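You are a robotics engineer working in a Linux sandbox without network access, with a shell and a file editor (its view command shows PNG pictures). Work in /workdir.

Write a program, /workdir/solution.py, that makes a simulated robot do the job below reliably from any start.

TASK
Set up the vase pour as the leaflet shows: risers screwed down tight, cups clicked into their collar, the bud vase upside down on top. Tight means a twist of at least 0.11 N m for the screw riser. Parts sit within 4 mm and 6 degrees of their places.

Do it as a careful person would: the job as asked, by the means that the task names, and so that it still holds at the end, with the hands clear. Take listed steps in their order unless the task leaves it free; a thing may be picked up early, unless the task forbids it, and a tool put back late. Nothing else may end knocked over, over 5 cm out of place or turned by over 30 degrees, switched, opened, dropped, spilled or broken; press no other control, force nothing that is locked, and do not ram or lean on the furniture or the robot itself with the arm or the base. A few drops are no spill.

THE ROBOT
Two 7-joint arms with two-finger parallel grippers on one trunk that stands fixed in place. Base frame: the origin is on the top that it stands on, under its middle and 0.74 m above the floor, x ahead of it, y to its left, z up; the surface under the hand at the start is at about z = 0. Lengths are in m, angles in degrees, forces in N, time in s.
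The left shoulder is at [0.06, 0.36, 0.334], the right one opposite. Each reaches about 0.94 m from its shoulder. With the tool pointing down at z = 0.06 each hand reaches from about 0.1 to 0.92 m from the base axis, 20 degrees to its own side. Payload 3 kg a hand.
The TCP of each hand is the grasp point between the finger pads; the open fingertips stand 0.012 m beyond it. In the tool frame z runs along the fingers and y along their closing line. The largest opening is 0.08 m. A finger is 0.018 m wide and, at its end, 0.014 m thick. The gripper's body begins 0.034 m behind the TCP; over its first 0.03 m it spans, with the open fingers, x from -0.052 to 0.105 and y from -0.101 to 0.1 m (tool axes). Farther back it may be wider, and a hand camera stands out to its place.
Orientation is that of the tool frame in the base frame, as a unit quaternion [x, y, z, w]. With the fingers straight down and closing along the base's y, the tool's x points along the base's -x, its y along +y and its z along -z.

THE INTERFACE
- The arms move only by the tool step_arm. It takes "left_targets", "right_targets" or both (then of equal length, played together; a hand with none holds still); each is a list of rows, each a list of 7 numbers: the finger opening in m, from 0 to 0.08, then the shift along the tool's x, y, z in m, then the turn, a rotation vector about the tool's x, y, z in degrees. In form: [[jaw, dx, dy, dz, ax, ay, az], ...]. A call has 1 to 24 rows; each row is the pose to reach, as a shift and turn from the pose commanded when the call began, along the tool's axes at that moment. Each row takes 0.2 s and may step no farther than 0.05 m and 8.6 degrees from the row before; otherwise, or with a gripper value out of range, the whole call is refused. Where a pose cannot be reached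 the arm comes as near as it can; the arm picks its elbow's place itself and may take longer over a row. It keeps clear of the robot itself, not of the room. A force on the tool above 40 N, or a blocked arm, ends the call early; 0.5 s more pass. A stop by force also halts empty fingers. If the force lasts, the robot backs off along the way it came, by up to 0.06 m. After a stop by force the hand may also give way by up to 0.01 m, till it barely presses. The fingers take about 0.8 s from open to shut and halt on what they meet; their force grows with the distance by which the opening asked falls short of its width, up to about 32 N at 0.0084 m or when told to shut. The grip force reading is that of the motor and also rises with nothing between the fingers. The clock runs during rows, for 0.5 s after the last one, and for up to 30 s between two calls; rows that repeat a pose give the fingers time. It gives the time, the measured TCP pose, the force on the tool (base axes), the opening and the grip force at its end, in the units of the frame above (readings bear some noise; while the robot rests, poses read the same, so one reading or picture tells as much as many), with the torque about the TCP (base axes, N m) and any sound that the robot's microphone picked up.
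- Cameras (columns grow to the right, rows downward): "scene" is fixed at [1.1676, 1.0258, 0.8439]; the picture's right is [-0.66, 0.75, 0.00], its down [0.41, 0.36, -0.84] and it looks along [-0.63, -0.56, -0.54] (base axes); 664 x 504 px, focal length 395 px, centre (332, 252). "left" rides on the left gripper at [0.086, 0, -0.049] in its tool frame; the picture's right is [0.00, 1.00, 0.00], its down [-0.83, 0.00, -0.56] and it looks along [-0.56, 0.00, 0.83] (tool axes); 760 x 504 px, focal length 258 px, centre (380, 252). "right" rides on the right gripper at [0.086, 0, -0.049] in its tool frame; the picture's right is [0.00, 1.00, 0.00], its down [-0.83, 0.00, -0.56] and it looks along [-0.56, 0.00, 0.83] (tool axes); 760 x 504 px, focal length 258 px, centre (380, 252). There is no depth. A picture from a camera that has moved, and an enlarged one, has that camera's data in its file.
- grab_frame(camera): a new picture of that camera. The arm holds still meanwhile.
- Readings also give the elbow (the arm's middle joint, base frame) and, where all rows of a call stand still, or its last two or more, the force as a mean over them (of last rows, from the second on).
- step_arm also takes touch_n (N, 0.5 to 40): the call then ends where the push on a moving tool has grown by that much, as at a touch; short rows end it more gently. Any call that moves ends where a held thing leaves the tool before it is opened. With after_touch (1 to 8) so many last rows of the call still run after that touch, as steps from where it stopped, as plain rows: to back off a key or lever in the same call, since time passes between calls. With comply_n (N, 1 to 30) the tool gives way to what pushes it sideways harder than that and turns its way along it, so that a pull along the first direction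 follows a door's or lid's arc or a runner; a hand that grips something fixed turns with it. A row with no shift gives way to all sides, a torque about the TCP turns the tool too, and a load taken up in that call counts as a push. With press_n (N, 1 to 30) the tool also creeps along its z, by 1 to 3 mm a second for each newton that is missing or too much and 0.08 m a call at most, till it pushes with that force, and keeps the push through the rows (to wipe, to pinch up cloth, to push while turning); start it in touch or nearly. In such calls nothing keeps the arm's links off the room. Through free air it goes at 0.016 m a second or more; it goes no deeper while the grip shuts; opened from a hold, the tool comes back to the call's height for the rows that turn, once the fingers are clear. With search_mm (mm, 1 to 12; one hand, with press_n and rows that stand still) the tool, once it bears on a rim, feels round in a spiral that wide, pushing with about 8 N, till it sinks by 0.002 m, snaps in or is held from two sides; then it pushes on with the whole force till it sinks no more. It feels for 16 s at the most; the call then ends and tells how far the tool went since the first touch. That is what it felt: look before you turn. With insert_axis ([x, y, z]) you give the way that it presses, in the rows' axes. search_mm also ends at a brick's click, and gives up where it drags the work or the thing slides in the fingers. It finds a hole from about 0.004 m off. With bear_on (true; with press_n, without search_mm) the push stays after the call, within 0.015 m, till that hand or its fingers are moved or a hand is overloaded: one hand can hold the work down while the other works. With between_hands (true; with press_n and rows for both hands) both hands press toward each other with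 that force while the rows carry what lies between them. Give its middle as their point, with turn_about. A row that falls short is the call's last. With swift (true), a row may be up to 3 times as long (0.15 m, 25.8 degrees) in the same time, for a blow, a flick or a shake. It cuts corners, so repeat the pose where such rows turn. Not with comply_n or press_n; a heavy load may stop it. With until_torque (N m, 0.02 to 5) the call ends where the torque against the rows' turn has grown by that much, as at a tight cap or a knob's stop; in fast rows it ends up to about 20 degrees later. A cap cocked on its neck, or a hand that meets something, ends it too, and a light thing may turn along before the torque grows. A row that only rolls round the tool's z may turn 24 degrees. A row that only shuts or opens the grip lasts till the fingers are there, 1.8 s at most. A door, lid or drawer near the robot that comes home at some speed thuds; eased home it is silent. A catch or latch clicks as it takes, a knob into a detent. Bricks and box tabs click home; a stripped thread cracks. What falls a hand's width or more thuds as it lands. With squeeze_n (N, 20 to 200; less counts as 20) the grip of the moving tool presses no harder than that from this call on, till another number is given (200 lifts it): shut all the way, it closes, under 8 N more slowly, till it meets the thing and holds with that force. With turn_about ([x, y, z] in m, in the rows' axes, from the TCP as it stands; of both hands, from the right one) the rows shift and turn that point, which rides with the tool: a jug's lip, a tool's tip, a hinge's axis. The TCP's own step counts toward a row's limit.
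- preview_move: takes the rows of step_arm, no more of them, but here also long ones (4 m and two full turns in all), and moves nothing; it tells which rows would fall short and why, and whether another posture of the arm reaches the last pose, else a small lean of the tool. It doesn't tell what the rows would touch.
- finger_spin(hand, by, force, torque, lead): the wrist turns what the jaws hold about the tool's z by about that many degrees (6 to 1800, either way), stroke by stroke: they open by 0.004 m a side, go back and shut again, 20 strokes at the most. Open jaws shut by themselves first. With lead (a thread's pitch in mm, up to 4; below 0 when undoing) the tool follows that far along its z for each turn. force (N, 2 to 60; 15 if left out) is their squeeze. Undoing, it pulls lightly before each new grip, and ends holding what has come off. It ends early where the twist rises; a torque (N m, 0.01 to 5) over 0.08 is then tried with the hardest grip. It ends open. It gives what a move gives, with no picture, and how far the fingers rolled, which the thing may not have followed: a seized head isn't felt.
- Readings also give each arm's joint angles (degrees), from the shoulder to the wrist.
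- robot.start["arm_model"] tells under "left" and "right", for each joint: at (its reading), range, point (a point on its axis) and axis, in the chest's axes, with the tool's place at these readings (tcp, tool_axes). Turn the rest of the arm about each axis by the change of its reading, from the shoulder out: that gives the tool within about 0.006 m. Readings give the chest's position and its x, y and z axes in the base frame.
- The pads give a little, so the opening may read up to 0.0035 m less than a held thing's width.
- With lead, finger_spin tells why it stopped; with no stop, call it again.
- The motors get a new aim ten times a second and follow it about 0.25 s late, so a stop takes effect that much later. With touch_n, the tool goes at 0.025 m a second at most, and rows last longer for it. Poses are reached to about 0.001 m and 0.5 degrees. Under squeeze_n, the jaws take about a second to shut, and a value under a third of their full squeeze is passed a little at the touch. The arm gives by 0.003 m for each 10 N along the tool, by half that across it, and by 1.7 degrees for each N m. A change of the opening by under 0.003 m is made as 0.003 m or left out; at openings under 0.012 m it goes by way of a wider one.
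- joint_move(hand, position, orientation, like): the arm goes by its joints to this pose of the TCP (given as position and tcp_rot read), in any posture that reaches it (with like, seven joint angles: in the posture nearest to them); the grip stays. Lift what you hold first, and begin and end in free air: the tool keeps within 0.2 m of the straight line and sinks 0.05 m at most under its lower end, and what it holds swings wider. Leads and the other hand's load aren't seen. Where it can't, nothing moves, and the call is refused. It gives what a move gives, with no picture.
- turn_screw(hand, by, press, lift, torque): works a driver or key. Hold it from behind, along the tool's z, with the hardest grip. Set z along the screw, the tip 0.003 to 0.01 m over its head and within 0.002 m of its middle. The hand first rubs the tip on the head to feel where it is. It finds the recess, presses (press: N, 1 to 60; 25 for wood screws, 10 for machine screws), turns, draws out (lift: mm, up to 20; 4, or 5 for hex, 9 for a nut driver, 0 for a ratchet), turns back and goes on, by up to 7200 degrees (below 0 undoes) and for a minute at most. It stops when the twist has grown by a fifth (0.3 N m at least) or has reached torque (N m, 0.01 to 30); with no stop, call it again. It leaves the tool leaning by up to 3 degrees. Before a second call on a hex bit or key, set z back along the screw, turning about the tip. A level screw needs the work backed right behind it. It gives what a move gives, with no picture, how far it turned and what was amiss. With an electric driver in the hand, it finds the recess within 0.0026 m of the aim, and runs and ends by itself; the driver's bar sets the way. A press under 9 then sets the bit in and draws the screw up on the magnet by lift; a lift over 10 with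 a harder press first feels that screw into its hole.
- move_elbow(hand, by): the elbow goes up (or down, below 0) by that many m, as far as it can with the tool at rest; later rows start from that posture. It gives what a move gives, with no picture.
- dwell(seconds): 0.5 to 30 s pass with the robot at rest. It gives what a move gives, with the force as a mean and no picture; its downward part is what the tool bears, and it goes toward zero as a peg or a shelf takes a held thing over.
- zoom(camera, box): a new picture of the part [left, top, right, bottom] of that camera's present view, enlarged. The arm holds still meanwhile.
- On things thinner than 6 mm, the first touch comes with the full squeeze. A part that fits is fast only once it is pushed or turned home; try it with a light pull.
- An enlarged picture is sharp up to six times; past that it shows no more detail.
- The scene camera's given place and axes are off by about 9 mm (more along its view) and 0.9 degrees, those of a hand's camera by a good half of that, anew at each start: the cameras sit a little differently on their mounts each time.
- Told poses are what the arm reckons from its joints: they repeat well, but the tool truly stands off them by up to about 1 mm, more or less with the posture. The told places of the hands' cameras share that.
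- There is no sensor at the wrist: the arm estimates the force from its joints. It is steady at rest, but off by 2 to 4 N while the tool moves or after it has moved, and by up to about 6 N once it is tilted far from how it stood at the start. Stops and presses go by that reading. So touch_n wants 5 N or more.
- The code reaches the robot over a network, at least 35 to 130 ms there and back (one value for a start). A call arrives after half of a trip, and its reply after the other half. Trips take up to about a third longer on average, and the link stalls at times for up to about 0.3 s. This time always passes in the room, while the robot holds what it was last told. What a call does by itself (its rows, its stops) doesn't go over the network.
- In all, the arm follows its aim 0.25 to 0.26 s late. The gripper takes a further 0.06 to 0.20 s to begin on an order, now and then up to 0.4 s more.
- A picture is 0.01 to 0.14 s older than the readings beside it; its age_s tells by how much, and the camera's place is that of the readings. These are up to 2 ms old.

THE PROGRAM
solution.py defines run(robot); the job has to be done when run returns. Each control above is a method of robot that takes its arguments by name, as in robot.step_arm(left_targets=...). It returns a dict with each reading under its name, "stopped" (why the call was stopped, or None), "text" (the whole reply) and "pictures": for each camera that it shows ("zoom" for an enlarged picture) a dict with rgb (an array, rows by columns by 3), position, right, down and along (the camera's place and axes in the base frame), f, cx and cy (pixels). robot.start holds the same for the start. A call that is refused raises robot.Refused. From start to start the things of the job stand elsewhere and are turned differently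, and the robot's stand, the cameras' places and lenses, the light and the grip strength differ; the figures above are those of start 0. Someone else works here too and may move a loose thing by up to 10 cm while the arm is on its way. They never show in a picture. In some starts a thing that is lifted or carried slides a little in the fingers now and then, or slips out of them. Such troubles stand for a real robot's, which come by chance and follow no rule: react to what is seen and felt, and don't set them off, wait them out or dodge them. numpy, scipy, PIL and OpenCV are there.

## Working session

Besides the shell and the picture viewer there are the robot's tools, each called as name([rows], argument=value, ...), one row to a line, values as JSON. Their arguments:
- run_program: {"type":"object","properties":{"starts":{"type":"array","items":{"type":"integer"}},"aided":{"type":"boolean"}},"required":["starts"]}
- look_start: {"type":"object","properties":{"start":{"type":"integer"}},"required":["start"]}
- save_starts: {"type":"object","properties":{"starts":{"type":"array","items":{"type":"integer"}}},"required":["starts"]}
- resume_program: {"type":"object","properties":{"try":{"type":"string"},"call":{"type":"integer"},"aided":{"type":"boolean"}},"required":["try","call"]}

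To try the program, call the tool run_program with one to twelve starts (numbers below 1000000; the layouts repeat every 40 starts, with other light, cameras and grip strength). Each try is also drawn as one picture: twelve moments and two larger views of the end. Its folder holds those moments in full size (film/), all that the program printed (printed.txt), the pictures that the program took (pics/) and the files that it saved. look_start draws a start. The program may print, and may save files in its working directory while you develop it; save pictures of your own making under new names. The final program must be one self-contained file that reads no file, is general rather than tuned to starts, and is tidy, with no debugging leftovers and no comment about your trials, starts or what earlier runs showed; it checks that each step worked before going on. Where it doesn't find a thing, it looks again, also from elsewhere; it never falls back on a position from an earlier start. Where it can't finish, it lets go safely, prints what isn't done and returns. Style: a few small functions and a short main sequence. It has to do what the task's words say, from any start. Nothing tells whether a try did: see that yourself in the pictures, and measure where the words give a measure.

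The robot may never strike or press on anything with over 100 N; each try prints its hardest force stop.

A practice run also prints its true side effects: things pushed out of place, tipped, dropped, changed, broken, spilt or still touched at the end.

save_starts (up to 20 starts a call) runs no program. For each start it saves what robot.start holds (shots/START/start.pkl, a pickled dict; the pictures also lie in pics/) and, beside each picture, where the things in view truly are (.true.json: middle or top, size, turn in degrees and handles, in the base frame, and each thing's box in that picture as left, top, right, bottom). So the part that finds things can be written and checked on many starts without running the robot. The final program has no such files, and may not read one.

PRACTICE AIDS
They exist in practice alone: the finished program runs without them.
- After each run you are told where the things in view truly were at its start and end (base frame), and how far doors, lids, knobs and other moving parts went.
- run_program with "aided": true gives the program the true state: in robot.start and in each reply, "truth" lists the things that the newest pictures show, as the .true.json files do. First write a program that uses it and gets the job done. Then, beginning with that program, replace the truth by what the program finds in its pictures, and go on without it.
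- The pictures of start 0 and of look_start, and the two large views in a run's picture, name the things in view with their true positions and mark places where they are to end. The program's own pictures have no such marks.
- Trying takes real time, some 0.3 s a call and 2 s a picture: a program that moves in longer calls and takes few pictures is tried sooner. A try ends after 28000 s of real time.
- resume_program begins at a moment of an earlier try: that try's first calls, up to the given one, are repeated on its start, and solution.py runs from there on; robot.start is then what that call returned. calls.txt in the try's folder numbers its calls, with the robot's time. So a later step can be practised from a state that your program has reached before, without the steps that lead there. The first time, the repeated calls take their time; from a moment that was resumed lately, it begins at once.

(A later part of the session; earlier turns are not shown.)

```bash
cd /workdir && cat src/d_cam.py src/e_see.py
```

```text
# ---------------------------------------------------------------- cameras

MOUNT = pose([0.086, 0, -0.049], axes([-0.5625, 0, 0.8269], Y))
DESK_COLOUR = np.array([132, 110, 87])


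def paint_masks(rgb):
    """Which pixels of a white-balanced picture show which paint; gleams and stains within a patch belong to it."""
    image = np.log(cv2.GaussianBlur(rgb.astype(np.float32), (0, 0), 0.7) + 6)
    warm, yellow, light = image[..., 0] - image[..., 1], image[..., 1] - image[..., 2], image[..., 1] - np.log(116)
    green, blue = (warm < -0.06) & (yellow > 0.12), (warm < -0.07) & (yellow < 0.12)
    wood = (np.abs(warm - 0.22) < 0.14) & (yellow > 0.12) & (light > -0.9)
    usual = cv2.blur((light + yellow) * wood, (251, 251)) / (cv2.blur(wood * 1.0, (251, 251)) + 1e-6)
    glass = (warm < np.where(light < -0.1, 0.08, -0.05)) & (yellow < 0.35) & (light > -1.1)
    glass &= cv2.blur(blue * 1.0, (61, 61)) > 0.02
    brightest = cv2.dilate(light, np.ones((11, 11)))
    pink = warm - 1.5 * np.abs(yellow) > 0.14
    masks = {"red": (warm > 0.45) | pink, "green": green, "blue": blue | glass, "teal": warm < -0.08,
             "level": green | ((light < -0.55) & (warm + yellow < 0.3)), "grey": warm + yellow < 0.22,
             "white": (warm + yellow < 0.22) & (light > np.maximum(brightest - 0.13, 0.25)),
             "wood": wood, "board": wood & (light + yellow > usual + 0.1),
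             "yellow": (np.abs(warm) < 0.15) & (yellow > 0.6) & (light > 0)}
    for paint, mask in masks.items():
        _, labels, stats, _ = cv2.connectedComponentsWithStats((~mask).astype(np.uint8), connectivity=4)
        holes = stats[:, cv2.CC_STAT_AREA] < {"grey": 8000, "wood": 300}.get(paint, 1200)
        masks[paint] = (mask | holes[labels]).astype(np.uint8)
    return masks


@dataclass
class View:
    """A picture with its camera: told is the reported pose, fix corrects the mount and gain the colours."""
    rgb: np.ndarray
    told: np.ndarray
    f: float
    middle: np.ndarray
    jaw: float
    fix: np.ndarray
    gain: np.ndarray

    @classmethod
    def of(cls, picture, jaw, fix, gain):
        rot = Rotation.from_matrix(np.transpose([picture[k] for k in ("right", "down", "along")])).as_matrix()
        middle = np.array([picture["cx"], picture["cy"]]) - 0.5
        return cls(np.asarray(picture["rgb"], np.uint8), pose(picture["position"], rot), picture["f"], middle, jaw, fix, gain)

    @cached_property
    def T(self):
        return self.told @ self.fix

    @property
    def eye(self):
        return self.T[:3, 3]

    @cached_property
    def masks(self):
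        return paint_masks(self.rgb * self.gain)

    @cached_property
    def coloured(self):
        return self.masks["red"] | self.masks["green"] | self.masks["blue"]

    @cached_property
    def clear(self):
        """Mask of the pixels that the camera's own hand does not hide."""
        mask = np.ones(self.rgb.shape[:2], np.uint8)
        tool = self.told @ inverse(MOUNT)
        for middle, half in [*finger_boxes(self.jaw), ([0, 0, -0.055], [0.024, 0.1, 0.018])]:
            corners = apply(tool, middle + CORNERS * (np.array(half) + 0.0012))
            cv2.fillConvexPoly(mask, cv2.convexHull(self.project(corners).astype(np.int32)), 0)
        return mask

    def project(self, points):
        local = apply(inverse(self.T), points)
        return np.clip(self.middle + self.f * local[..., :2] / np.maximum(local[..., 2:], 1e-3), -5000, 5000)

    def rays(self, pixels):
        flat = (np.asarray(pixels, float) - self.middle) / self.f
        return unit(np.concatenate([flat, np.ones_like(flat[..., :1])], -1) @ self.T[:3, :3].T)

    def sample(self, image, points):
        """What an image of this view holds at a grid or a list of points in the room; 0 outside the picture."""
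        pixels = self.project(points).astype(np.float32)
        values = cv2.remap(image, pixels.reshape(-1, *pixels.shape[-2:]), None, cv2.INTER_LINEAR)
        return values.reshape(pixels.shape[:-1] + image.shape[2:])


def eye_pose(eye, yaw, pitch):
    """The tool pose that puts the hand's camera at eye."""
    rot = downward(yaw, pitch)
    return pose(eye - rot @ MOUNT[:3, 3], rot)


def floor_grid(x_range, y_range, z, pitch):
    x, y = np.meshgrid(np.arange(*x_range, pitch), np.arange(*y_range, pitch), indexing="ij")
    return np.stack([x, y, np.full_like(x, z)], -1)


def track_marks(views, reach):
    """Follows paint marks near the middle of the table through the views: pixels, NaN where unseen."""
    pitch, half = 0.0008, 11
    grid = floor_grid((0.25, 0.8), (-0.45, 0.45), 0.006, pitch)
    maps, valid = [], []
    for view in views:
        lab = view.sample(cv2.cvtColor(view.rgb.astype(np.float32) / 255, cv2.COLOR_RGB2LAB), grid)
        maps.append(lab * np.float32([0.3, 1, 1]))
        valid.append(cv2.erode(view.sample(view.clear, grid), np.ones((2 * half + 1,) * 2)))
    edge = half + reach + 1
    tracks = []
    for first in range(0, len(views), 2):
        inner = np.pad(valid[first][edge:-edge, edge:-edge], edge)
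        marks = cv2.goodFeaturesToTrack(maps[first][..., 1] - 0.5 * maps[first][..., 2], 100, 0.003, 9, mask=inner, blockSize=9)
        for col, row in marks[:, 0].astype(int):
            patch = maps[first][row - half:row + half + 1, col - half:col + half + 1]
            track = np.full((len(views), 2), np.nan)
            for k, view in enumerate(views):
                match = cv2.matchTemplate(maps[k][row - edge:row + edge + 1, col - edge:col + edge + 1], patch, cv2.TM_CCOEFF_NORMED)
                i, j = np.array(np.unravel_index(match[1:-1, 1:-1].argmax(), (2 * reach + 1,) * 2)) + 1
                if match[i, j] > 0.85 and valid[k][row + i - reach - 1, col + j - reach - 1]:
                    di, dj = vertex(*match[i - 1:i + 2, j]), vertex(*match[i, j - 1:j + 2])
                    track[k] = view.project(grid[row, col] + pitch * np.array([i + di - reach - 1, j + dj - reach - 1, 0]))
            if np.isfinite(track[:, 0]).sum() >= 4:
                tracks.append(track)
    return np.array(tracks)


def vertex(before, peak, after):
    """Where the parabola through three even samples has its top."""
    return np.clip(0.5 * (after - before) / np.maximum(2 * peak - before - after, 1e-9), -1, 1)


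def ray_misses(views, tracks):
    """By how far each ray misses the point where the rays of its track meet best."""
    seen = np.isfinite(tracks[..., 0])
    rays = np.stack([view.rays(np.nan_to_num(tracks[:, k])) for k, view in enumerate(views)], 1)
    eyes = np.array([view.eye for view in views])
    across = (np.eye(3) - rays[..., None] * rays[..., None, :]) * seen[..., None, None]
    points = np.linalg.solve(across.sum(1), np.einsum("tvij,vj->ti", across, eyes)[..., None])[..., 0]
    return np.einsum("tvij,tvj->tvi", across, points[:, None] - eyes), points


def calibrate(views):
    """The correction of a hand camera's mount under which its views agree, and the gain that evens out its colours."""
    v = np.zeros(6)
    for reach in (22, 6):
        tracks = track_marks([replace(view, fix=nudge(v)) for view in views], reach)
        if len(tracks) < 12:
            raise Trouble("too few marks on the table to calibrate a hand camera")

        def misses(v):
            return ray_misses([replace(view, fix=nudge(v)) for view in views], tracks)[0]

        for limit in (0.002, 0.0008, 0.0006):
            v = least_squares(lambda v: np.r_[misses(v).ravel(), v * 0.005], v, loss="cauchy", f_scale=limit / 2).x
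            worst = np.linalg.norm(misses(v), axis=2).max(1)
            tracks = tracks[worst <= max(2 * limit, np.median(worst))]
    grid = floor_grid((0.35, 0.7), (-0.5, 0.5), 0, 0.01)
    desk = np.vstack([view.sample(view.rgb, grid)[view.sample(view.clear, grid) > 0] for view in views])
    return nudge(v), DESK_COLOUR / np.median(desk, 0)




# ---------------------------------------------------------------- finding things in pictures

def outline(views, paint):
    """Rays through the outlines of a paint's patches: eye, direction, outward normal and angular length of each."""
    found = [np.zeros((0, 10))]
    for view in views:
        inside = cv2.erode(view.clear, np.ones((7, 7)), borderValue=0)
        for contour in cv2.findContours(view.masks[paint], cv2.RETR_LIST, cv2.CHAIN_APPROX_NONE)[0]:
            pixels = contour[:, 0]
            if len(pixels) > 30:
                chord = unit(np.roll(pixels, -3, 0) - np.roll(pixels, 3, 0))
                edge = pixels + 0.45 * chord[:, ::-1] * [-1, 1]
                rays = view.rays(edge)
                normals = unit(np.cross(rays, view.rays(edge + chord)))
                table = np.column_stack([np.tile(view.eye, (len(rays), 1)), rays, normals, np.full(len(rays), 1 / view.f)])
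                found.append(table[inside[pixels[:, 1], pixels[:, 0]] > 0])
    return np.vstack(found)


def rays_near(thing, rays, most):
    off = np.linalg.norm(np.cross(thing.middle - rays[:, :3], rays[:, 3:6]), axis=1)
    near = rays[off < thing.kind.reach + 0.015]
    stride = 1 + len(near) // most
    return near[::stride] * np.r_[np.ones(9), stride]


def grazes(thing, rays):
    """For outline rays: their nearest point to the thing, and their gap to it (large if it faces away)."""
    eyes, directions, normals = rays[:, :3], rays[:, 3:6], rays[:, 6:9]
    points = eyes + directions * np.sum((thing.middle - eyes) * directions, 1, keepdims=True)
    for span, count in ((1, 21), (0.1, 7), (0.025, 7)):
        along = points[:, None] + directions[:, None] * np.linspace(-span, span, count)[:, None] * thing.kind.reach
        gaps = thing.distance(along)
        points = along[np.arange(len(rays)), gaps.argmin(1)]
    facing = thing.distance(points + 0.004 * normals) - thing.distance(points - 0.004 * normals) > 0.002
    return points, np.where(facing, gaps.min(1), 1)


def fit(thing, rays, free=ANY_MOTION, scales=(8, 6, 4, 3, 2, 1.5, 1, 1)):
    """A copy of a thing, moved by the motions in free till the outline rays graze it."""
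    for scale in np.array(scales) / 1000:
        near = rays_near(thing, rays, 400 if scale > 0.0015 else 1200)
        points, gaps = grazes(thing, near)
        J = np.hstack([near[:, 6:9], np.cross(points - thing.middle, near[:, 6:9])])
        weights = 1 / (1 + (gaps / scale) ** 2) ** 2
        damping = np.diag([1, 1, 1] + [thing.kind.reach ** 2] * 3) / 2
        v = free.T @ np.linalg.solve(free @ (J.T * weights @ J + damping) @ free.T, free @ (J.T @ (weights * gaps)))
        thing = Thing(thing.kind, pose(thing.middle + v[:3], nudge(v)[:3, :3] @ thing.T[:3, :3]))
    return thing


def support(thing, views, rays):
    """The share of a thing's outline that the views bear out."""
    expected = 0.05
    for view in views:
        hull = cv2.convexHull(view.project(thing.skin).astype(np.int32))
        expected += np.sum(cv2.polylines(np.zeros_like(view.clear), [hull], True, 1) & view.clear) / view.f
    near = rays_near(thing, rays, 2000)
    return np.sum(near[:, 9] * np.exp(-(grazes(thing, near)[1] / (0.0014 + 0.006 * thing.kind.reach)) ** 2)) / expected


def best_fit(kind, starts, views, rays, free, doubt=lambda thing: 0):
    """The best of the fits from several starting poses, and its support; doubt counts against a fit."""
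    fits = [fit(Thing(kind, T), rays, free) for T in starts]
    return max(((thing, support(thing, views, rays)) for thing in fits), key=lambda pair: pair[1] - doubt(pair[0]))


def settled(thing):
    """The nearest pose in which a thing would stand or lie on level ground."""
    kind, up = thing.kind, thing.T[2, :3]
    if kind.round and abs(up[2]) < 0.7:
        rests = [unit(unit(up * (X + Y)) + Z * slope) for slope in np.arange(-0.2, 0.2, 0.004)]
        rest = max(rests, key=lambda rest: (kind.skin @ rest).min())
    else:
        rest = max([X, Y, Z, -X, -Y, -Z], key=lambda rest: rest @ up)
    return thing.T @ pose(rot=turn(np.cross(rest, up), angle(rest, up)))


def refit(thing, views, doubt=None):
    """A thing fitted anew, resting level if that suits the views, and its support; in doubt also the other way round."""
    kind, rays = thing.kind, outline(views, thing.kind.paint)
    if doubt and kind.round:
        best, backing = best_fit(kind, [thing.T, thing.T @ FLIP], views, rays, ANY_MOTION,
                                 lambda fitted: doubt(fitted) + 0.04 * (fitted.axis @ thing.axis < 0))
    else:
        best, backing = best_fit(kind, [thing.T], views, rays, ANY_MOTION)
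    level, level_backing = best_fit(kind, [settled(best)], views, rays, LEVEL_MOTION)
    return (level, level_backing) if level_backing > 0.94 * backing else (best, backing)


def lacks_vial(level, views):
    """Whether the views look at the face of the level that is taken for its top, and no vial shows there."""
    face = apply(level.T, floor_grid((-0.012, 0.013), (-0.003, 0.004), LEVEL.height / 2, 0.003))
    facing = [view for view in views if angle(view.eye - level.middle, level.axis) < 70]
    return facing and all(view.sample(view.masks["yellow"], face).mean() < 0.1 for view in facing)


def occupied(views, paint, points):
    """How surely each point lies in something of this paint; a view in which other parts hide it has no say."""
    votes, voters = 0, 0
    for view in views:
        others = view.coloured | view.masks["grey"] * (paint == "board")
        votes = votes + view.sample(view.clear & view.masks[paint], points).astype(np.float32)
        voters = voters + view.sample(view.clear & (view.masks[paint] | 1 - others), points).astype(np.float32)
    return np.where(voters >= 2, (votes / np.maximum(voters, 1)) ** 3, 0.3)


def vacated(thing, view):
    """Whether the bare ground shows where a thing should be."""
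    bare = view.clear & (view.masks["wood"] | view.masks["grey"]) & 1 - (view.coloured | view.masks[thing.kind.paint])
    return view.sample(bare, apply(thing.T, 0.7 * thing.kind.skin)).mean() > 0.2


def rested(kind, rot, spot):
    """The pose in which a thing that is turned by rot just touches the ground at the height of spot."""
    return pose(spot - Z * (kind.skin @ rot[2]).min(), rot)


def resting_turns(kind):
    if kind.round:
        return [axes(Z), axes(-Z)][:1 if kind is RISER else 2] + [axes(heading(a)) for a in range(0, 360, 20)]
    yaws = range(-135, -44, 5) if kind is LEAFLET else range(0, 180, 6)
    return [turn(Z, a) @ axes(up).T for a in yaws for up in ((Z, Y, X) if kind is LEVEL else (Z,))]


def search(kind, count, views, known=(), ground=0.0, free=FLAT_MOTION, least=0.4, doubt=lambda thing: 0):
    """Finds up to count things of a kind anywhere on the desk, apart from the known ones."""
    z = ground + min(0.016, 1.4 * kind.half.min())
    grid = floor_grid((0.05, 0.9), (-0.72, 0.72), z, 0.003)
    span = 0.003 * (int(kind.reach / 0.003) + 4)
    patch = floor_grid((-span, span + 0.001), (-span, span + 0.001), z, 0.003)
    taken, rays = occupied(views, kind.paint, grid), outline(views, kind.paint)
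    rests, scores, found = [rested(kind, rot, Z * ground) for rot in resting_turns(kind)], [], []
    for thing in known:
        taken[(thing.kind.paint == kind.paint) & (thing.distance(grid + Z * (thing.middle[2] - z)) < 0)] = 0
    for T in rests:
        gap = Thing(kind, T).distance(patch)
        core, halo = gap < 0, (gap > 0.003) & (gap < 0.012)
        scores.append(cv2.filter2D(taken, -1, core / core.sum() - 0.6 * halo / halo.sum(), borderType=cv2.BORDER_CONSTANT))
    scores = np.array(scores)
    for thing in known:
        scores[:, thing.distance(grid) < 0] = 0
    for _ in range(count + 6):
        _, row, col = np.unravel_index(scores.argmax(), scores.shape)
        window = np.s_[max(row - 4, 0):row + 5, max(col - 4, 0):col + 5]
        local = scores[(slice(None), *window)].reshape(len(rests), -1)
        if len(found) == count or local.max() < 0.15:
            break
        starts = [shifted(rests[k], grid[window].reshape(-1, 3)[local[k].argmax()] * [1, 1, 0])
                  for k in np.argsort(-local.max(1))[:10] if local[k].max() > 0.7 * local.max()]
        best, backing = best_fit(kind, starts, views, rays, free, doubt)
        scores[:, np.linalg.norm(grid - grid[row, col], axis=2) < max(0.015, 0.25 * kind.reach)] = 0
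        apart = all(thing.distance(best.middle) > 0.4 * kind.half.min() for thing in [*known, *found])
        if backing - doubt(best) > least and apart:
            found.append(best)
            scores[:, best.distance(grid) < 0.004] = 0
    return found


# ---------------------------------------------------------------- watching what is held

SLIDES = np.array([pose((x / 1000, 0, z / 1000), turn(Y, a))
                   for x, z, a in product(range(-14, 15), range(-14, 15), range(-21, 22, 3))])
LONG_SLIDE = 0.025  # How far a thing is taken to have sunk if none of the slides matches.


def creases(thing, view):
    """Points on the rims and flanks of a thing that a view shows, and the way in which each edge runs."""
    around, found = np.array([heading(a) for a in range(0, 360, 9)]), []
    for piece in thing.kind.pieces:
        rims = [apply(thing.T, np.clip(around * 1.7, -1, 1) * (x, y, 0) + r * around + z * Z) for z, x, y, r, _ in piece]
        hull = np.vstack(rims)[cv2.convexHull(np.float32(view.project(np.vstack(rims))), returnPoints=False)[:, 0]]
        for loop in (*rims, hull):
            found += [np.linspace((a, b - a), (b, b - a), 1 + int(np.linalg.norm(b - a) / 0.003), endpoint=False)
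                      for a, b in zip(loop, np.roll(loop, 1, 0)) if loop is not hull or abs((b - a) @ thing.axis) > 0.001]
    points, tangents = np.vstack(found).transpose(1, 0, 2)
    sight = points + np.multiply.outer((0.002, 0.005, 0.01, 0.02, 0.04), unit(view.eye - points))
    shown = (thing.distance(sight).min(0) > -0.0004) | (thing.kind is VASE)
    return points[shown], tangents[shown]


def edge_strength(view, points, slopes):
    """For sets of points, how plainly the view shows an edge through each that has its slope (in eighths of a half turn)."""
    image = np.log(cv2.GaussianBlur(view.rgb.astype(np.float32), (0, 0), 1.2) + 15)
    gradient = np.stack([cv2.Sobel(image, -1, *order, scale=1 / 8) for order in ((1, 0), (0, 1))], -1)
    strength = np.zeros(points.shape[:2])
    for slope in set(slopes):
        along, across = np.abs(gradient @ np.float32(turn(Z, 22.5 * slope)[:2, :2])).max(2).transpose(2, 0, 1)
        edges = np.where(view.clear, 1 - 1 / (1 + 25 * np.maximum(across - along, 0)), np.float32(0.1))
        strength[:, slopes == slope] = view.sample(cv2.GaussianBlur(edges, (0, 0), 1.2), points[:, slopes == slope])
    return strength


def slide_between(held, before, after):
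    """How a thing has slid between the pads from one view to the next, and by how far; all in the tool frame."""
    down = -(after.told @ inverse(MOUNT))[2, :3]
    before, after = replace(before, told=MOUNT), replace(after, told=MOUNT)
    points, tangents = creases(held, before)
    slopes = np.round(bearing((before.project(points + 0.01 * tangents) - before.project(points)).T) / 22.5) % 8
    beside = points + np.multiply.outer(np.linspace(-0.0025, 0.0025, 21), unit(np.cross(tangents, points - before.eye)))
    strength = edge_strength(before, beside, slopes)
    points, weights = beside[strength.argmax(0), np.arange(len(points))], strength.max(0) ** 2
    moved = carried(beads(points, 0), SLIDES)[..., :3]
    distances = np.linalg.norm(moved - points, axis=2).mean(1)
    matches = edge_strength(after, moved, slopes) @ weights / weights.sum()
    best = np.argmax(matches - 28 * distances)
    if matches[best] < 0.5 * np.average(strength.max(0), weights=weights):
        return pose(LONG_SLIDE * down * (X + Z)), LONG_SLIDE
    return SLIDES[best], distances[best]
```

```bash
cd /workdir && cat src/f_world.py src/g_arm.py
```

```text
# ---------------------------------------------------------------- room to move

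def rod(a, b, radius):
    """A row of balls, each as x, y, z and radius."""
    return np.linspace([*a, radius], [*b, radius], 2 + int(np.linalg.norm(np.subtract(a, b)) / radius))


def beads(points, radius):
    return np.column_stack([points, np.full(len(points), radius)])


PALM = np.vstack([rod((x, -y, z), (x, y, z), radius) for x, y, z, radius in (
    (0, 0.078, -0.068, 0.036), (0.011, 0.092, -0.046, 0.014), (-0.011, 0.092, -0.046, 0.014),
    (-0.044, 0.01, -0.05, 0.013), (-0.04, 0.01, -0.072, 0.019), (0.08, 0.008, -0.071, 0.029),
    (0.045, 0.005, -0.09, 0.026), (0, 0, -0.135, 0.05), (0, 0, -0.175, 0.052), (0, 0, -0.235, 0.062))])
# The forearm from the wrist on: along its own axis, and along the wrist's axis, to which side it bulges.
FOREARM = np.array([[-back, aside] for back, bulge in ((0, 0.075), (0.06, 0.07), (0.12, 0.06), (0.18, 0.05), (0.24, 0.02))
                    for aside in (0, bulge)] + [[-0.3, 0]])
ARM_RADIUS = 0.085


def hand_balls(jaw, held=None):
    """Balls in the tool frame that cover the hand and what it holds."""
    spots = np.array(list(product((-1, 0, 1), (-1, 1), (-1, 1))))
    fingers = np.vstack([middle + spots * half for middle, half in finger_boxes(jaw)])
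    return np.vstack([PALM, beads(fingers, 0.001), beads(held.skin if held else np.zeros((0, 3)), 0)])


def carried(balls, poses):
    """Balls of a moving frame at each of its poses."""
    points = balls[:, :3] @ poses[:, :3, :3].transpose(0, 2, 1) + poses[:, None, :3, 3]
    return np.concatenate([points, np.broadcast_to(balls[:, 3:], (*points.shape[:2], 1))], 2)


def arm_balls(chain, postures, hand):
    """Balls that cover hand, wrist and forearm in each posture."""
    poses, joints, directions = chain.forward(postures)
    mirrored = np.sign(chain.axes[4] @ (chain.points[5] - chain.points[3]))
    centres = np.concatenate([joints[:, 5:6] + mirrored * FOREARM @ directions[:, 4:6], joints[:, 3:4]], 1)
    return np.concatenate([carried(hand, poses), np.insert(centres, 3, ARM_RADIUS, 2)], 1)


def gap_between(a, b):
    """For two sets of balls, or two equally long series of them, how far they stay apart."""
    apart = np.linalg.norm(a[..., :, None, :3] - b[..., None, :, :3], axis=-1)
    return (apart - a[..., :, None, 3] - b[..., None, :, 3]).min((-1, -2))


PAN_PIECES = [cuboid((0, 0, -0.007), (0.25, 0.2, 0.006)),
              *(cuboid((side * 0.126, 0, 0), (0.022, 0.218, 0.02)) for side in (-1, 1)),
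              *(cuboid((0, side * 0.0985, 0), (0.273, 0.022, 0.02)) for side in (-1, 1)),
              *(post(stud - Z * 0.01, 0.006, STUD_TIP) for stud in STUDS)]


class Scene:
    """What is known of the desk: furniture that stays, the pan, the parts built on it and the loose ones."""

    def __init__(self):
        self.fixed, self.boards, self.built, self.loose = [], [], [], []
        self.pan, self.desk, self.cleared, self.setbacks = None, None, np.zeros(3), 0

    def part(self, kind):
        """The pan, or what was last built in of a kind, if anything."""
        return {thing.kind: thing for thing in [self.pan, *self.built]}.get(kind)

    def count(self, kind):
        return sum(thing.kind is kind for thing in self.built)

    def whims(self, count):
        """Chance costs that make the same plan less likely after each setback."""
        return np.random.uniform(0, 0.4 * min(self.setbacks, 3), count)

    def obstacles(self):
        pan = [Thing(piece.kind, self.pan.T @ piece.T) for piece in PAN_PIECES] if self.pan else []
        return [*self.fixed, *self.boards, *pan, *self.built, *self.loose]

    def give(self, thing):
        """How far the hand may brush a thing aside; after several setbacks, light ones that lie about yield a little."""
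        lies_about = thing.kind in (RISER, SLIM, COLLAR, LEVEL) and thing.middle[2] < 0.035 and thing in self.loose
        return lies_about * 0.003 * np.clip(self.setbacks - 2, 0, 3)

    def gaps(self, balls, without=()):
        """For each set of balls, how far it stays from the desk and from each obstacle (told up to 0.05 m)."""
        points, radii = balls[..., :3], balls[..., 3]
        gaps = [(points[..., 2] - radii).min(-1)]
        for thing in self.obstacles():
            if thing not in without:
                local = apply(inverse(thing.T), points)
                near = (np.abs(local) - thing.kind.half).max(-1) < radii + 0.05
                gap = np.full(radii.shape, 0.05)
                gap[near] = thing.kind.distance(local[near]) - radii[near] + self.give(thing)
                gaps.append(gap.min(-1))
        return np.minimum(np.stack(gaps, -1), 0.05)

    def risk(self, balls, without=()):
        """For each set of balls, a cost that grows as things come close and is infinite where they touch."""
        gaps = self.gaps(balls, without)
        return np.where(gaps.min(-1) > 0, np.exp(-np.abs(gaps) / 0.005).sum(-1), np.inf)

    def drop(self, thing):
        """How far a thing is above the desk, a board, the pan's floor or the canvas; below 0 if sunk in."""
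        skin, floor = thing.skin, 0
        for other in self.obstacles():
            if other.kind in (BOARD, CANVAS, PAN_PIECES[0].kind) and other.middle[2] < thing.middle[2] - 0.005:
                over = (np.abs(apply(inverse(other.T), skin)) < other.kind.half)[:, :2].all(1)
                floor = np.maximum(floor, over * (other.middle[2] + other.kind.half[2]))
        return (skin[:, 2] - floor).min()

    def doubt(self, thing):
        """A cost for a pose in which a thing floats or is sunk."""
        on_stud = self.pan and min(flat_gap(thing.middle, stud) for stud in apply(self.pan.T, STUDS)) < 0.006
        return 0.25 * (thing.axis[2] < 0.9) if on_stud else np.clip(40 * (abs(self.drop(thing)) - 0.003), 0, 0.25)

    def move_pan(self, T):
        for thing in self.built:
            thing.T = T @ inverse(self.pan.T) @ thing.T
        self.pan.T = T

    def free_spots(self, thing, radius, liking, count=6):
        """Level places with room around them where a thing of that radius can be put down, the best liked first."""
        spots = floor_grid((0.3, 0.76), (-0.52, 0.53), 0, 0.015).reshape(-1, 3)
        spots = spots[[cv2.pointPolygonTest(self.desk, tuple(spot[:2]), True) > 0.05 + radius for spot in spots]]
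        for board in self.boards:
            inside = (np.abs(apply(inverse(board.T), spots)) - board.kind.half)[:, :2].max(1)
            spots[inside < 0, 2] = board.kind.height
            spots = spots[np.abs(inside) > radius + 0.005]
        others = [other for other in self.obstacles() if other is not thing and other not in self.boards]
        room = np.min([np.minimum(other.distance(spots + Z * 0.015) - 0.05 * (other.kind is CANVAS),
                                  other.distance(spots + Z * 0.25) - 0.09) for other in others], 0) - radius
        cramped = np.maximum(0.44 - np.hypot(spots[:, 0] - 0.06, np.abs(spots[:, 1]) - 0.36), 0)
        score = np.where(room > 0.012, np.minimum(room, 0.09), -1) + liking(spots) - 0.6 * cramped
        best = []
        while len(best) < count and score.max() > -1:
            best.append(spots[score.argmax()])
            score[np.linalg.norm(spots - best[-1], axis=1) < 0.07] = -1
        return best


# ---------------------------------------------------------------- the arms

DETOURS = [np.radians([turn_in, -lift, 0, bend, 0, wrist, 0]) for lift, bend, wrist, turn_in in sorted(
    product((0, 12, 25, 45), (0, 20, -20), (0, 35), (0, 15, -15)), key=np.linalg.norm)]
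BACK_OFF, LIFT = 0.06, 0.03
LEVELS = (0, 0.075, 0.09, 0.11, 0.135, 0.16, 0.195, 0.23, 0.28, 0.33, 0.38)


class Arm:
    """One arm with its hand and camera; held is the thing in the fingers, posed in the tool frame, and grasp a view of it."""

    def __init__(self, robot, side, scene):
        self.robot, self.side, self.scene, self.chain = robot, side, scene, Chain(robot.start, side)
        self.mirror = np.array([1, 1 if side == "right" else -1, 1])
        self.fix, self.gain, self.jaw = np.eye(4), np.ones(3), OPEN
        self.held = self.grasp = self.other = None
        self.read(robot.start)

    def read(self, reply):
        side = self.side
        self.T = pose(reply[f"{side}_position"], Rotation.from_quat(reply[f"{side}_tcp_rot"]).as_matrix())
        self.q, self.width = np.radians(reply[f"{side}_joint angles"]), reply[f"{side}_width"]
        if self.held and self.width < 0.5 * self.held.kind.half[1]:
            name, self.held = self.held.kind.name, None
            raise Trouble(f"the {name} is no longer in the fingers")

    def call(self, control, **arguments):
        try:
            reply = getattr(self.robot, control)(**arguments)
        except self.robot.Refused as refusal:
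            raise Refusal(f"{control} was refused: {refusal}") from None
        self.read(reply)
        return reply

    def rows(self, poses, start=None):
        moves = [inverse(self.T if start is None else start) @ T for T in poses]
        rows = [[self.jaw, *T[:3, 3], *Rotation.from_matrix(T[:3, :3]).as_rotvec(degrees=True)] for T in moves]
        return {f"{self.side}_targets": np.array(rows).tolist()}

    def set_jaw(self, jaw, **options):
        if jaw != self.jaw or options:
            self.jaw = jaw
            self.call("step_arm", **self.rows([self.T] * 2), **options)

    def slide(self, goal, step=0.025, **options):
        """Moves the tool toward goal in a straight line, gently if it holds something; tells whether nothing stopped it."""
        poses = line(self.T, goal, min(step, 0.012), 5) if self.held else line(self.T, goal, step, 7)
        return not any(self.call("step_arm", **self.rows(poses[k:k + 24]), **options)["stopped"]
                       for k in range(0, len(poses), 24))

    def move(self, goal, **options):
        """A slide that has to arrive."""
        if np.abs(goal - self.T).max() > 0.0005:
            if not self.slide(goal, **options) or np.linalg.norm((goal - self.T)[:3, 3]) > 0.005:
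                raise Trouble(f"the {self.side} hand was held up")

    def sink(self, goal):
        """Feels its way toward goal till the tool is held up; tells whether that happened."""
        while True:
            before = self.T
            if self.slide(goal, step=0.002, touch_n=5):
                return False
            if np.linalg.norm((self.T - before)[:3, 3]) < 0.0015:
                return True

    def is_clear(self, postures, balls, margin=0.0, without=()):
        return self.scene.gaps(arm_balls(self.chain, postures, balls), without).min() > margin

    def keeps_off(self, postures, balls, margin):
        """Whether the arm keeps a gap of margin, less only near the ends, when it passes through postures."""
        balls = arm_balls(self.chain, postures, balls)
        other = arm_balls(self.other.chain, self.other.q[None], PALM[::3])
        gaps, tips = np.column_stack([self.scene.gaps(balls), gap_between(balls, other)]), balls[:, len(PALM), :3]
        need = [gaps[end] - 0.2 * np.abs(gaps[end]) - 0.0005 + 0.15 * np.linalg.norm(tips - tips[end], axis=1)[:, None]
                for end in (0, -1)]
        return np.all(gaps >= np.minimum(np.minimum(*need), margin))

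    def way(self, posture, T, shift):
        """The postures on a straight way from T, or None."""
        return self.chain.follow(posture, [T, *line(T, shifted(T, shift), 0.015, 7)])

    def can_leave(self, posture, T, exits, balls, margin=0.0, without=()):
        ways = (self.way(posture, T, shift) for shift in exits)
        return all(way is not None and self.is_clear(way, balls, margin, without) for way in ways)

    def posture(self, T, balls, exits=(Z * 0.01,), margin=0.0, without=()):
        """A posture that reaches T and can leave it by each of the shifts in exits, or None."""
        return next((q for q in self.chain.postures(T) if self.can_leave(q, T, exits, balls, margin, without)), None)

    def swing(self, posture):
        """Goes to a posture by the joints, in pieces that bow little, so as to keep to the way that was checked."""
        between, size = (self.q + posture) / 2, np.abs(posture - self.q)
        middle, end = self.chain.forward(np.array([between, posture]))[0]
        bow = (middle - (self.T + end) / 2)[:3, 3]
        if size[:6].max() < 1.2 and np.linalg.norm(bow) < 0.1 and middle[2, 3] > min(self.T[2, 3], end[2, 3]) - 0.025:
            try:
                if self.call("joint_move", hand=self.side, position=end[:3, 3].tolist(), like=np.degrees(posture).tolist(),
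                             orientation=Rotation.from_matrix(end[:3, :3]).as_quat().tolist())["stopped"]:
                    raise Trouble(f"the {self.side} arm was held up")
                return
            except Refusal:
                if size.max() < 0.2:
                    raise
        self.swing(between)
        self.swing(posture)

    def glide(self, goal, exits=()):
        """Goes to goal by the lowest straight way after which the exits stay open; tells whether there is one."""
        balls = hand_balls(self.width, self.held)
        for level in LEVELS:
            postures = self.chain.follow(self.q, [self.T, *arch(self.T, goal, level, 0.02, 6)])
            if postures is not None and self.chain.room(postures[-1]) > 10 and self.keeps_off(postures, balls, 0.016):
                if self.can_leave(postures[-1], goal, exits, balls[:0]):
                    for stop in (raised(self.T, level), raised(goal, level), goal):
                        self.move(stop)
                    return True
        return False

    def travel(self, goal, posture):
        """Swings to goal, rising and sinking at the ends and bending its way as far as the things between ask for."""
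        balls, ends = hand_balls(self.width, self.held), []
        for level in LEVELS[:1] + LEVELS[3::2]:
            rise, sink = (Z * max(level - T[2, 3], 0) for T in (self.T, goal))
            up, down = self.way(self.q, self.T, rise), self.way(posture, goal, sink)
            if up is not None and down is not None and self.keeps_off(up, balls, 0) and self.is_clear(down, balls):
                ends.append((rise, sink, up[-1], down[-1]))
        for detour, (rise, sink, first, last) in product(DETOURS, ends):
            stops = [first, (first + last) / 2 + detour, last] if detour.any() else [first, last]
            postures = np.vstack([np.linspace(a, b, 4 + int(np.abs(a - b).max() / 0.07)) for a, b in zip(stops, stops[1:])])
            room = self.chain.room(postures)
            if room.min() > min(7, room[0], room[-1]) - 1 and self.keeps_off(postures, balls, 0.03):
                self.move(shifted(self.T, rise))
                for stop in stops[1:]:
                    self.swing(stop)
                return self.move(goal) if sink.any() else None
        if not self.glide(goal):
            raise Trouble(f"no free way for the {self.side} arm")

    def approach(self, T, posture, shift):
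        """Goes to where a straight move back along shift ends at T; what is held is carried low and evenly."""
        if not (self.held and self.glide(shifted(T, shift), (-shift, -shift - BACK_OFF * T[:3, 2]))):
            self.travel(shifted(T, shift), self.way(posture, T, shift)[-1])

    def retreat(self, shifts):
        """Moves by the first of the shifts that leaves room, or else by the one that leaves the most."""
        balls, options = hand_balls(self.width, self.held), []
        for shift in shifts:
            way = self.way(self.q, self.T, shift)
            if way is not None:
                options.append((min(self.scene.gaps(arm_balls(self.chain, way[1:], balls)).min(), 0), shift))
        if options:
            self.move(shifted(self.T, max(options, key=lambda option: option[0])[1]), step=0.015)

    def park(self):
        """Makes room for the other arm."""
        if self.T[1, 3] * self.mirror[1] > -0.39 or self.T[2, 3] < 0.3:
            for x, y in product((0.42, 0.52), (-0.46, -0.4)):
                rest = pose(self.mirror * (x, y, 0.34), downward(0))
                if (posture := self.posture(rest, PALM)) is not None:
                    return self.travel(rest, posture)

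    def look(self):
        picture = self.robot.grab_frame(camera=self.side)["pictures"][self.side]
        return View.of(picture, self.width, self.fix, self.gain)

    def look_from(self, tools):
        """A view from each of the tool poses that can be reached."""
        self.set_jaw(OPEN)
        views = []
        for T in tools:
            posture = self.posture(T, hand_balls(OPEN), margin=0.03)
            if posture is not None:
                self.travel(T, posture)
                views.append(self.look())
        return views

    def inspect(self, thing):
        """Two close views of a thing, from either side."""
        heights = max(0.2, 1.8 * thing.kind.reach) + np.array([0, 0.06, 0.13])
        outward = bearing(thing.middle - self.chain.points[0]) + (0, 20, -20)[self.scene.setbacks % 3]
        for height, aside, yaw, back in product(heights, (0, 0.5, -0.5), outward + np.array([0, 40, -40]), (0.1, 0.5, -0.2)):
            eyes = [thing.middle + height * (Z + turn(Z, yaw) @ (-back, aside + side, 0)) for side in (-0.55, 0.55)]
            tools = [eye_pose(eye, yaw, 22 - 50 * back) for eye in eyes]
            if all(self.posture(T, hand_balls(OPEN), margin=0.03) is not None for T in tools):
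                return self.look_from(tools)
        raise Trouble(f"no place to see the {thing.kind.name} from")


def arm_for(arms, point):
    """The arm on the side of point, with the other one parked."""
    arm = arms[int(point[1] > 0.1)]
    arm.other.park()
    return arm


def move_together(arms, paths, **options):
    """Plays a path for each arm, each beginning at the arm's present aim; tells whether nothing stopped them."""
    for k in range(1, len(paths[0]), 24):
        rows = [arm.rows(path[k:k + 24], path[k - 1]) for arm, path in zip(arms, paths)]
        reply = arms[0].call("step_arm", **rows[0], **rows[1], **options)
        arms[1].read(reply)
        if reply["stopped"]:
            return False
    return True
```

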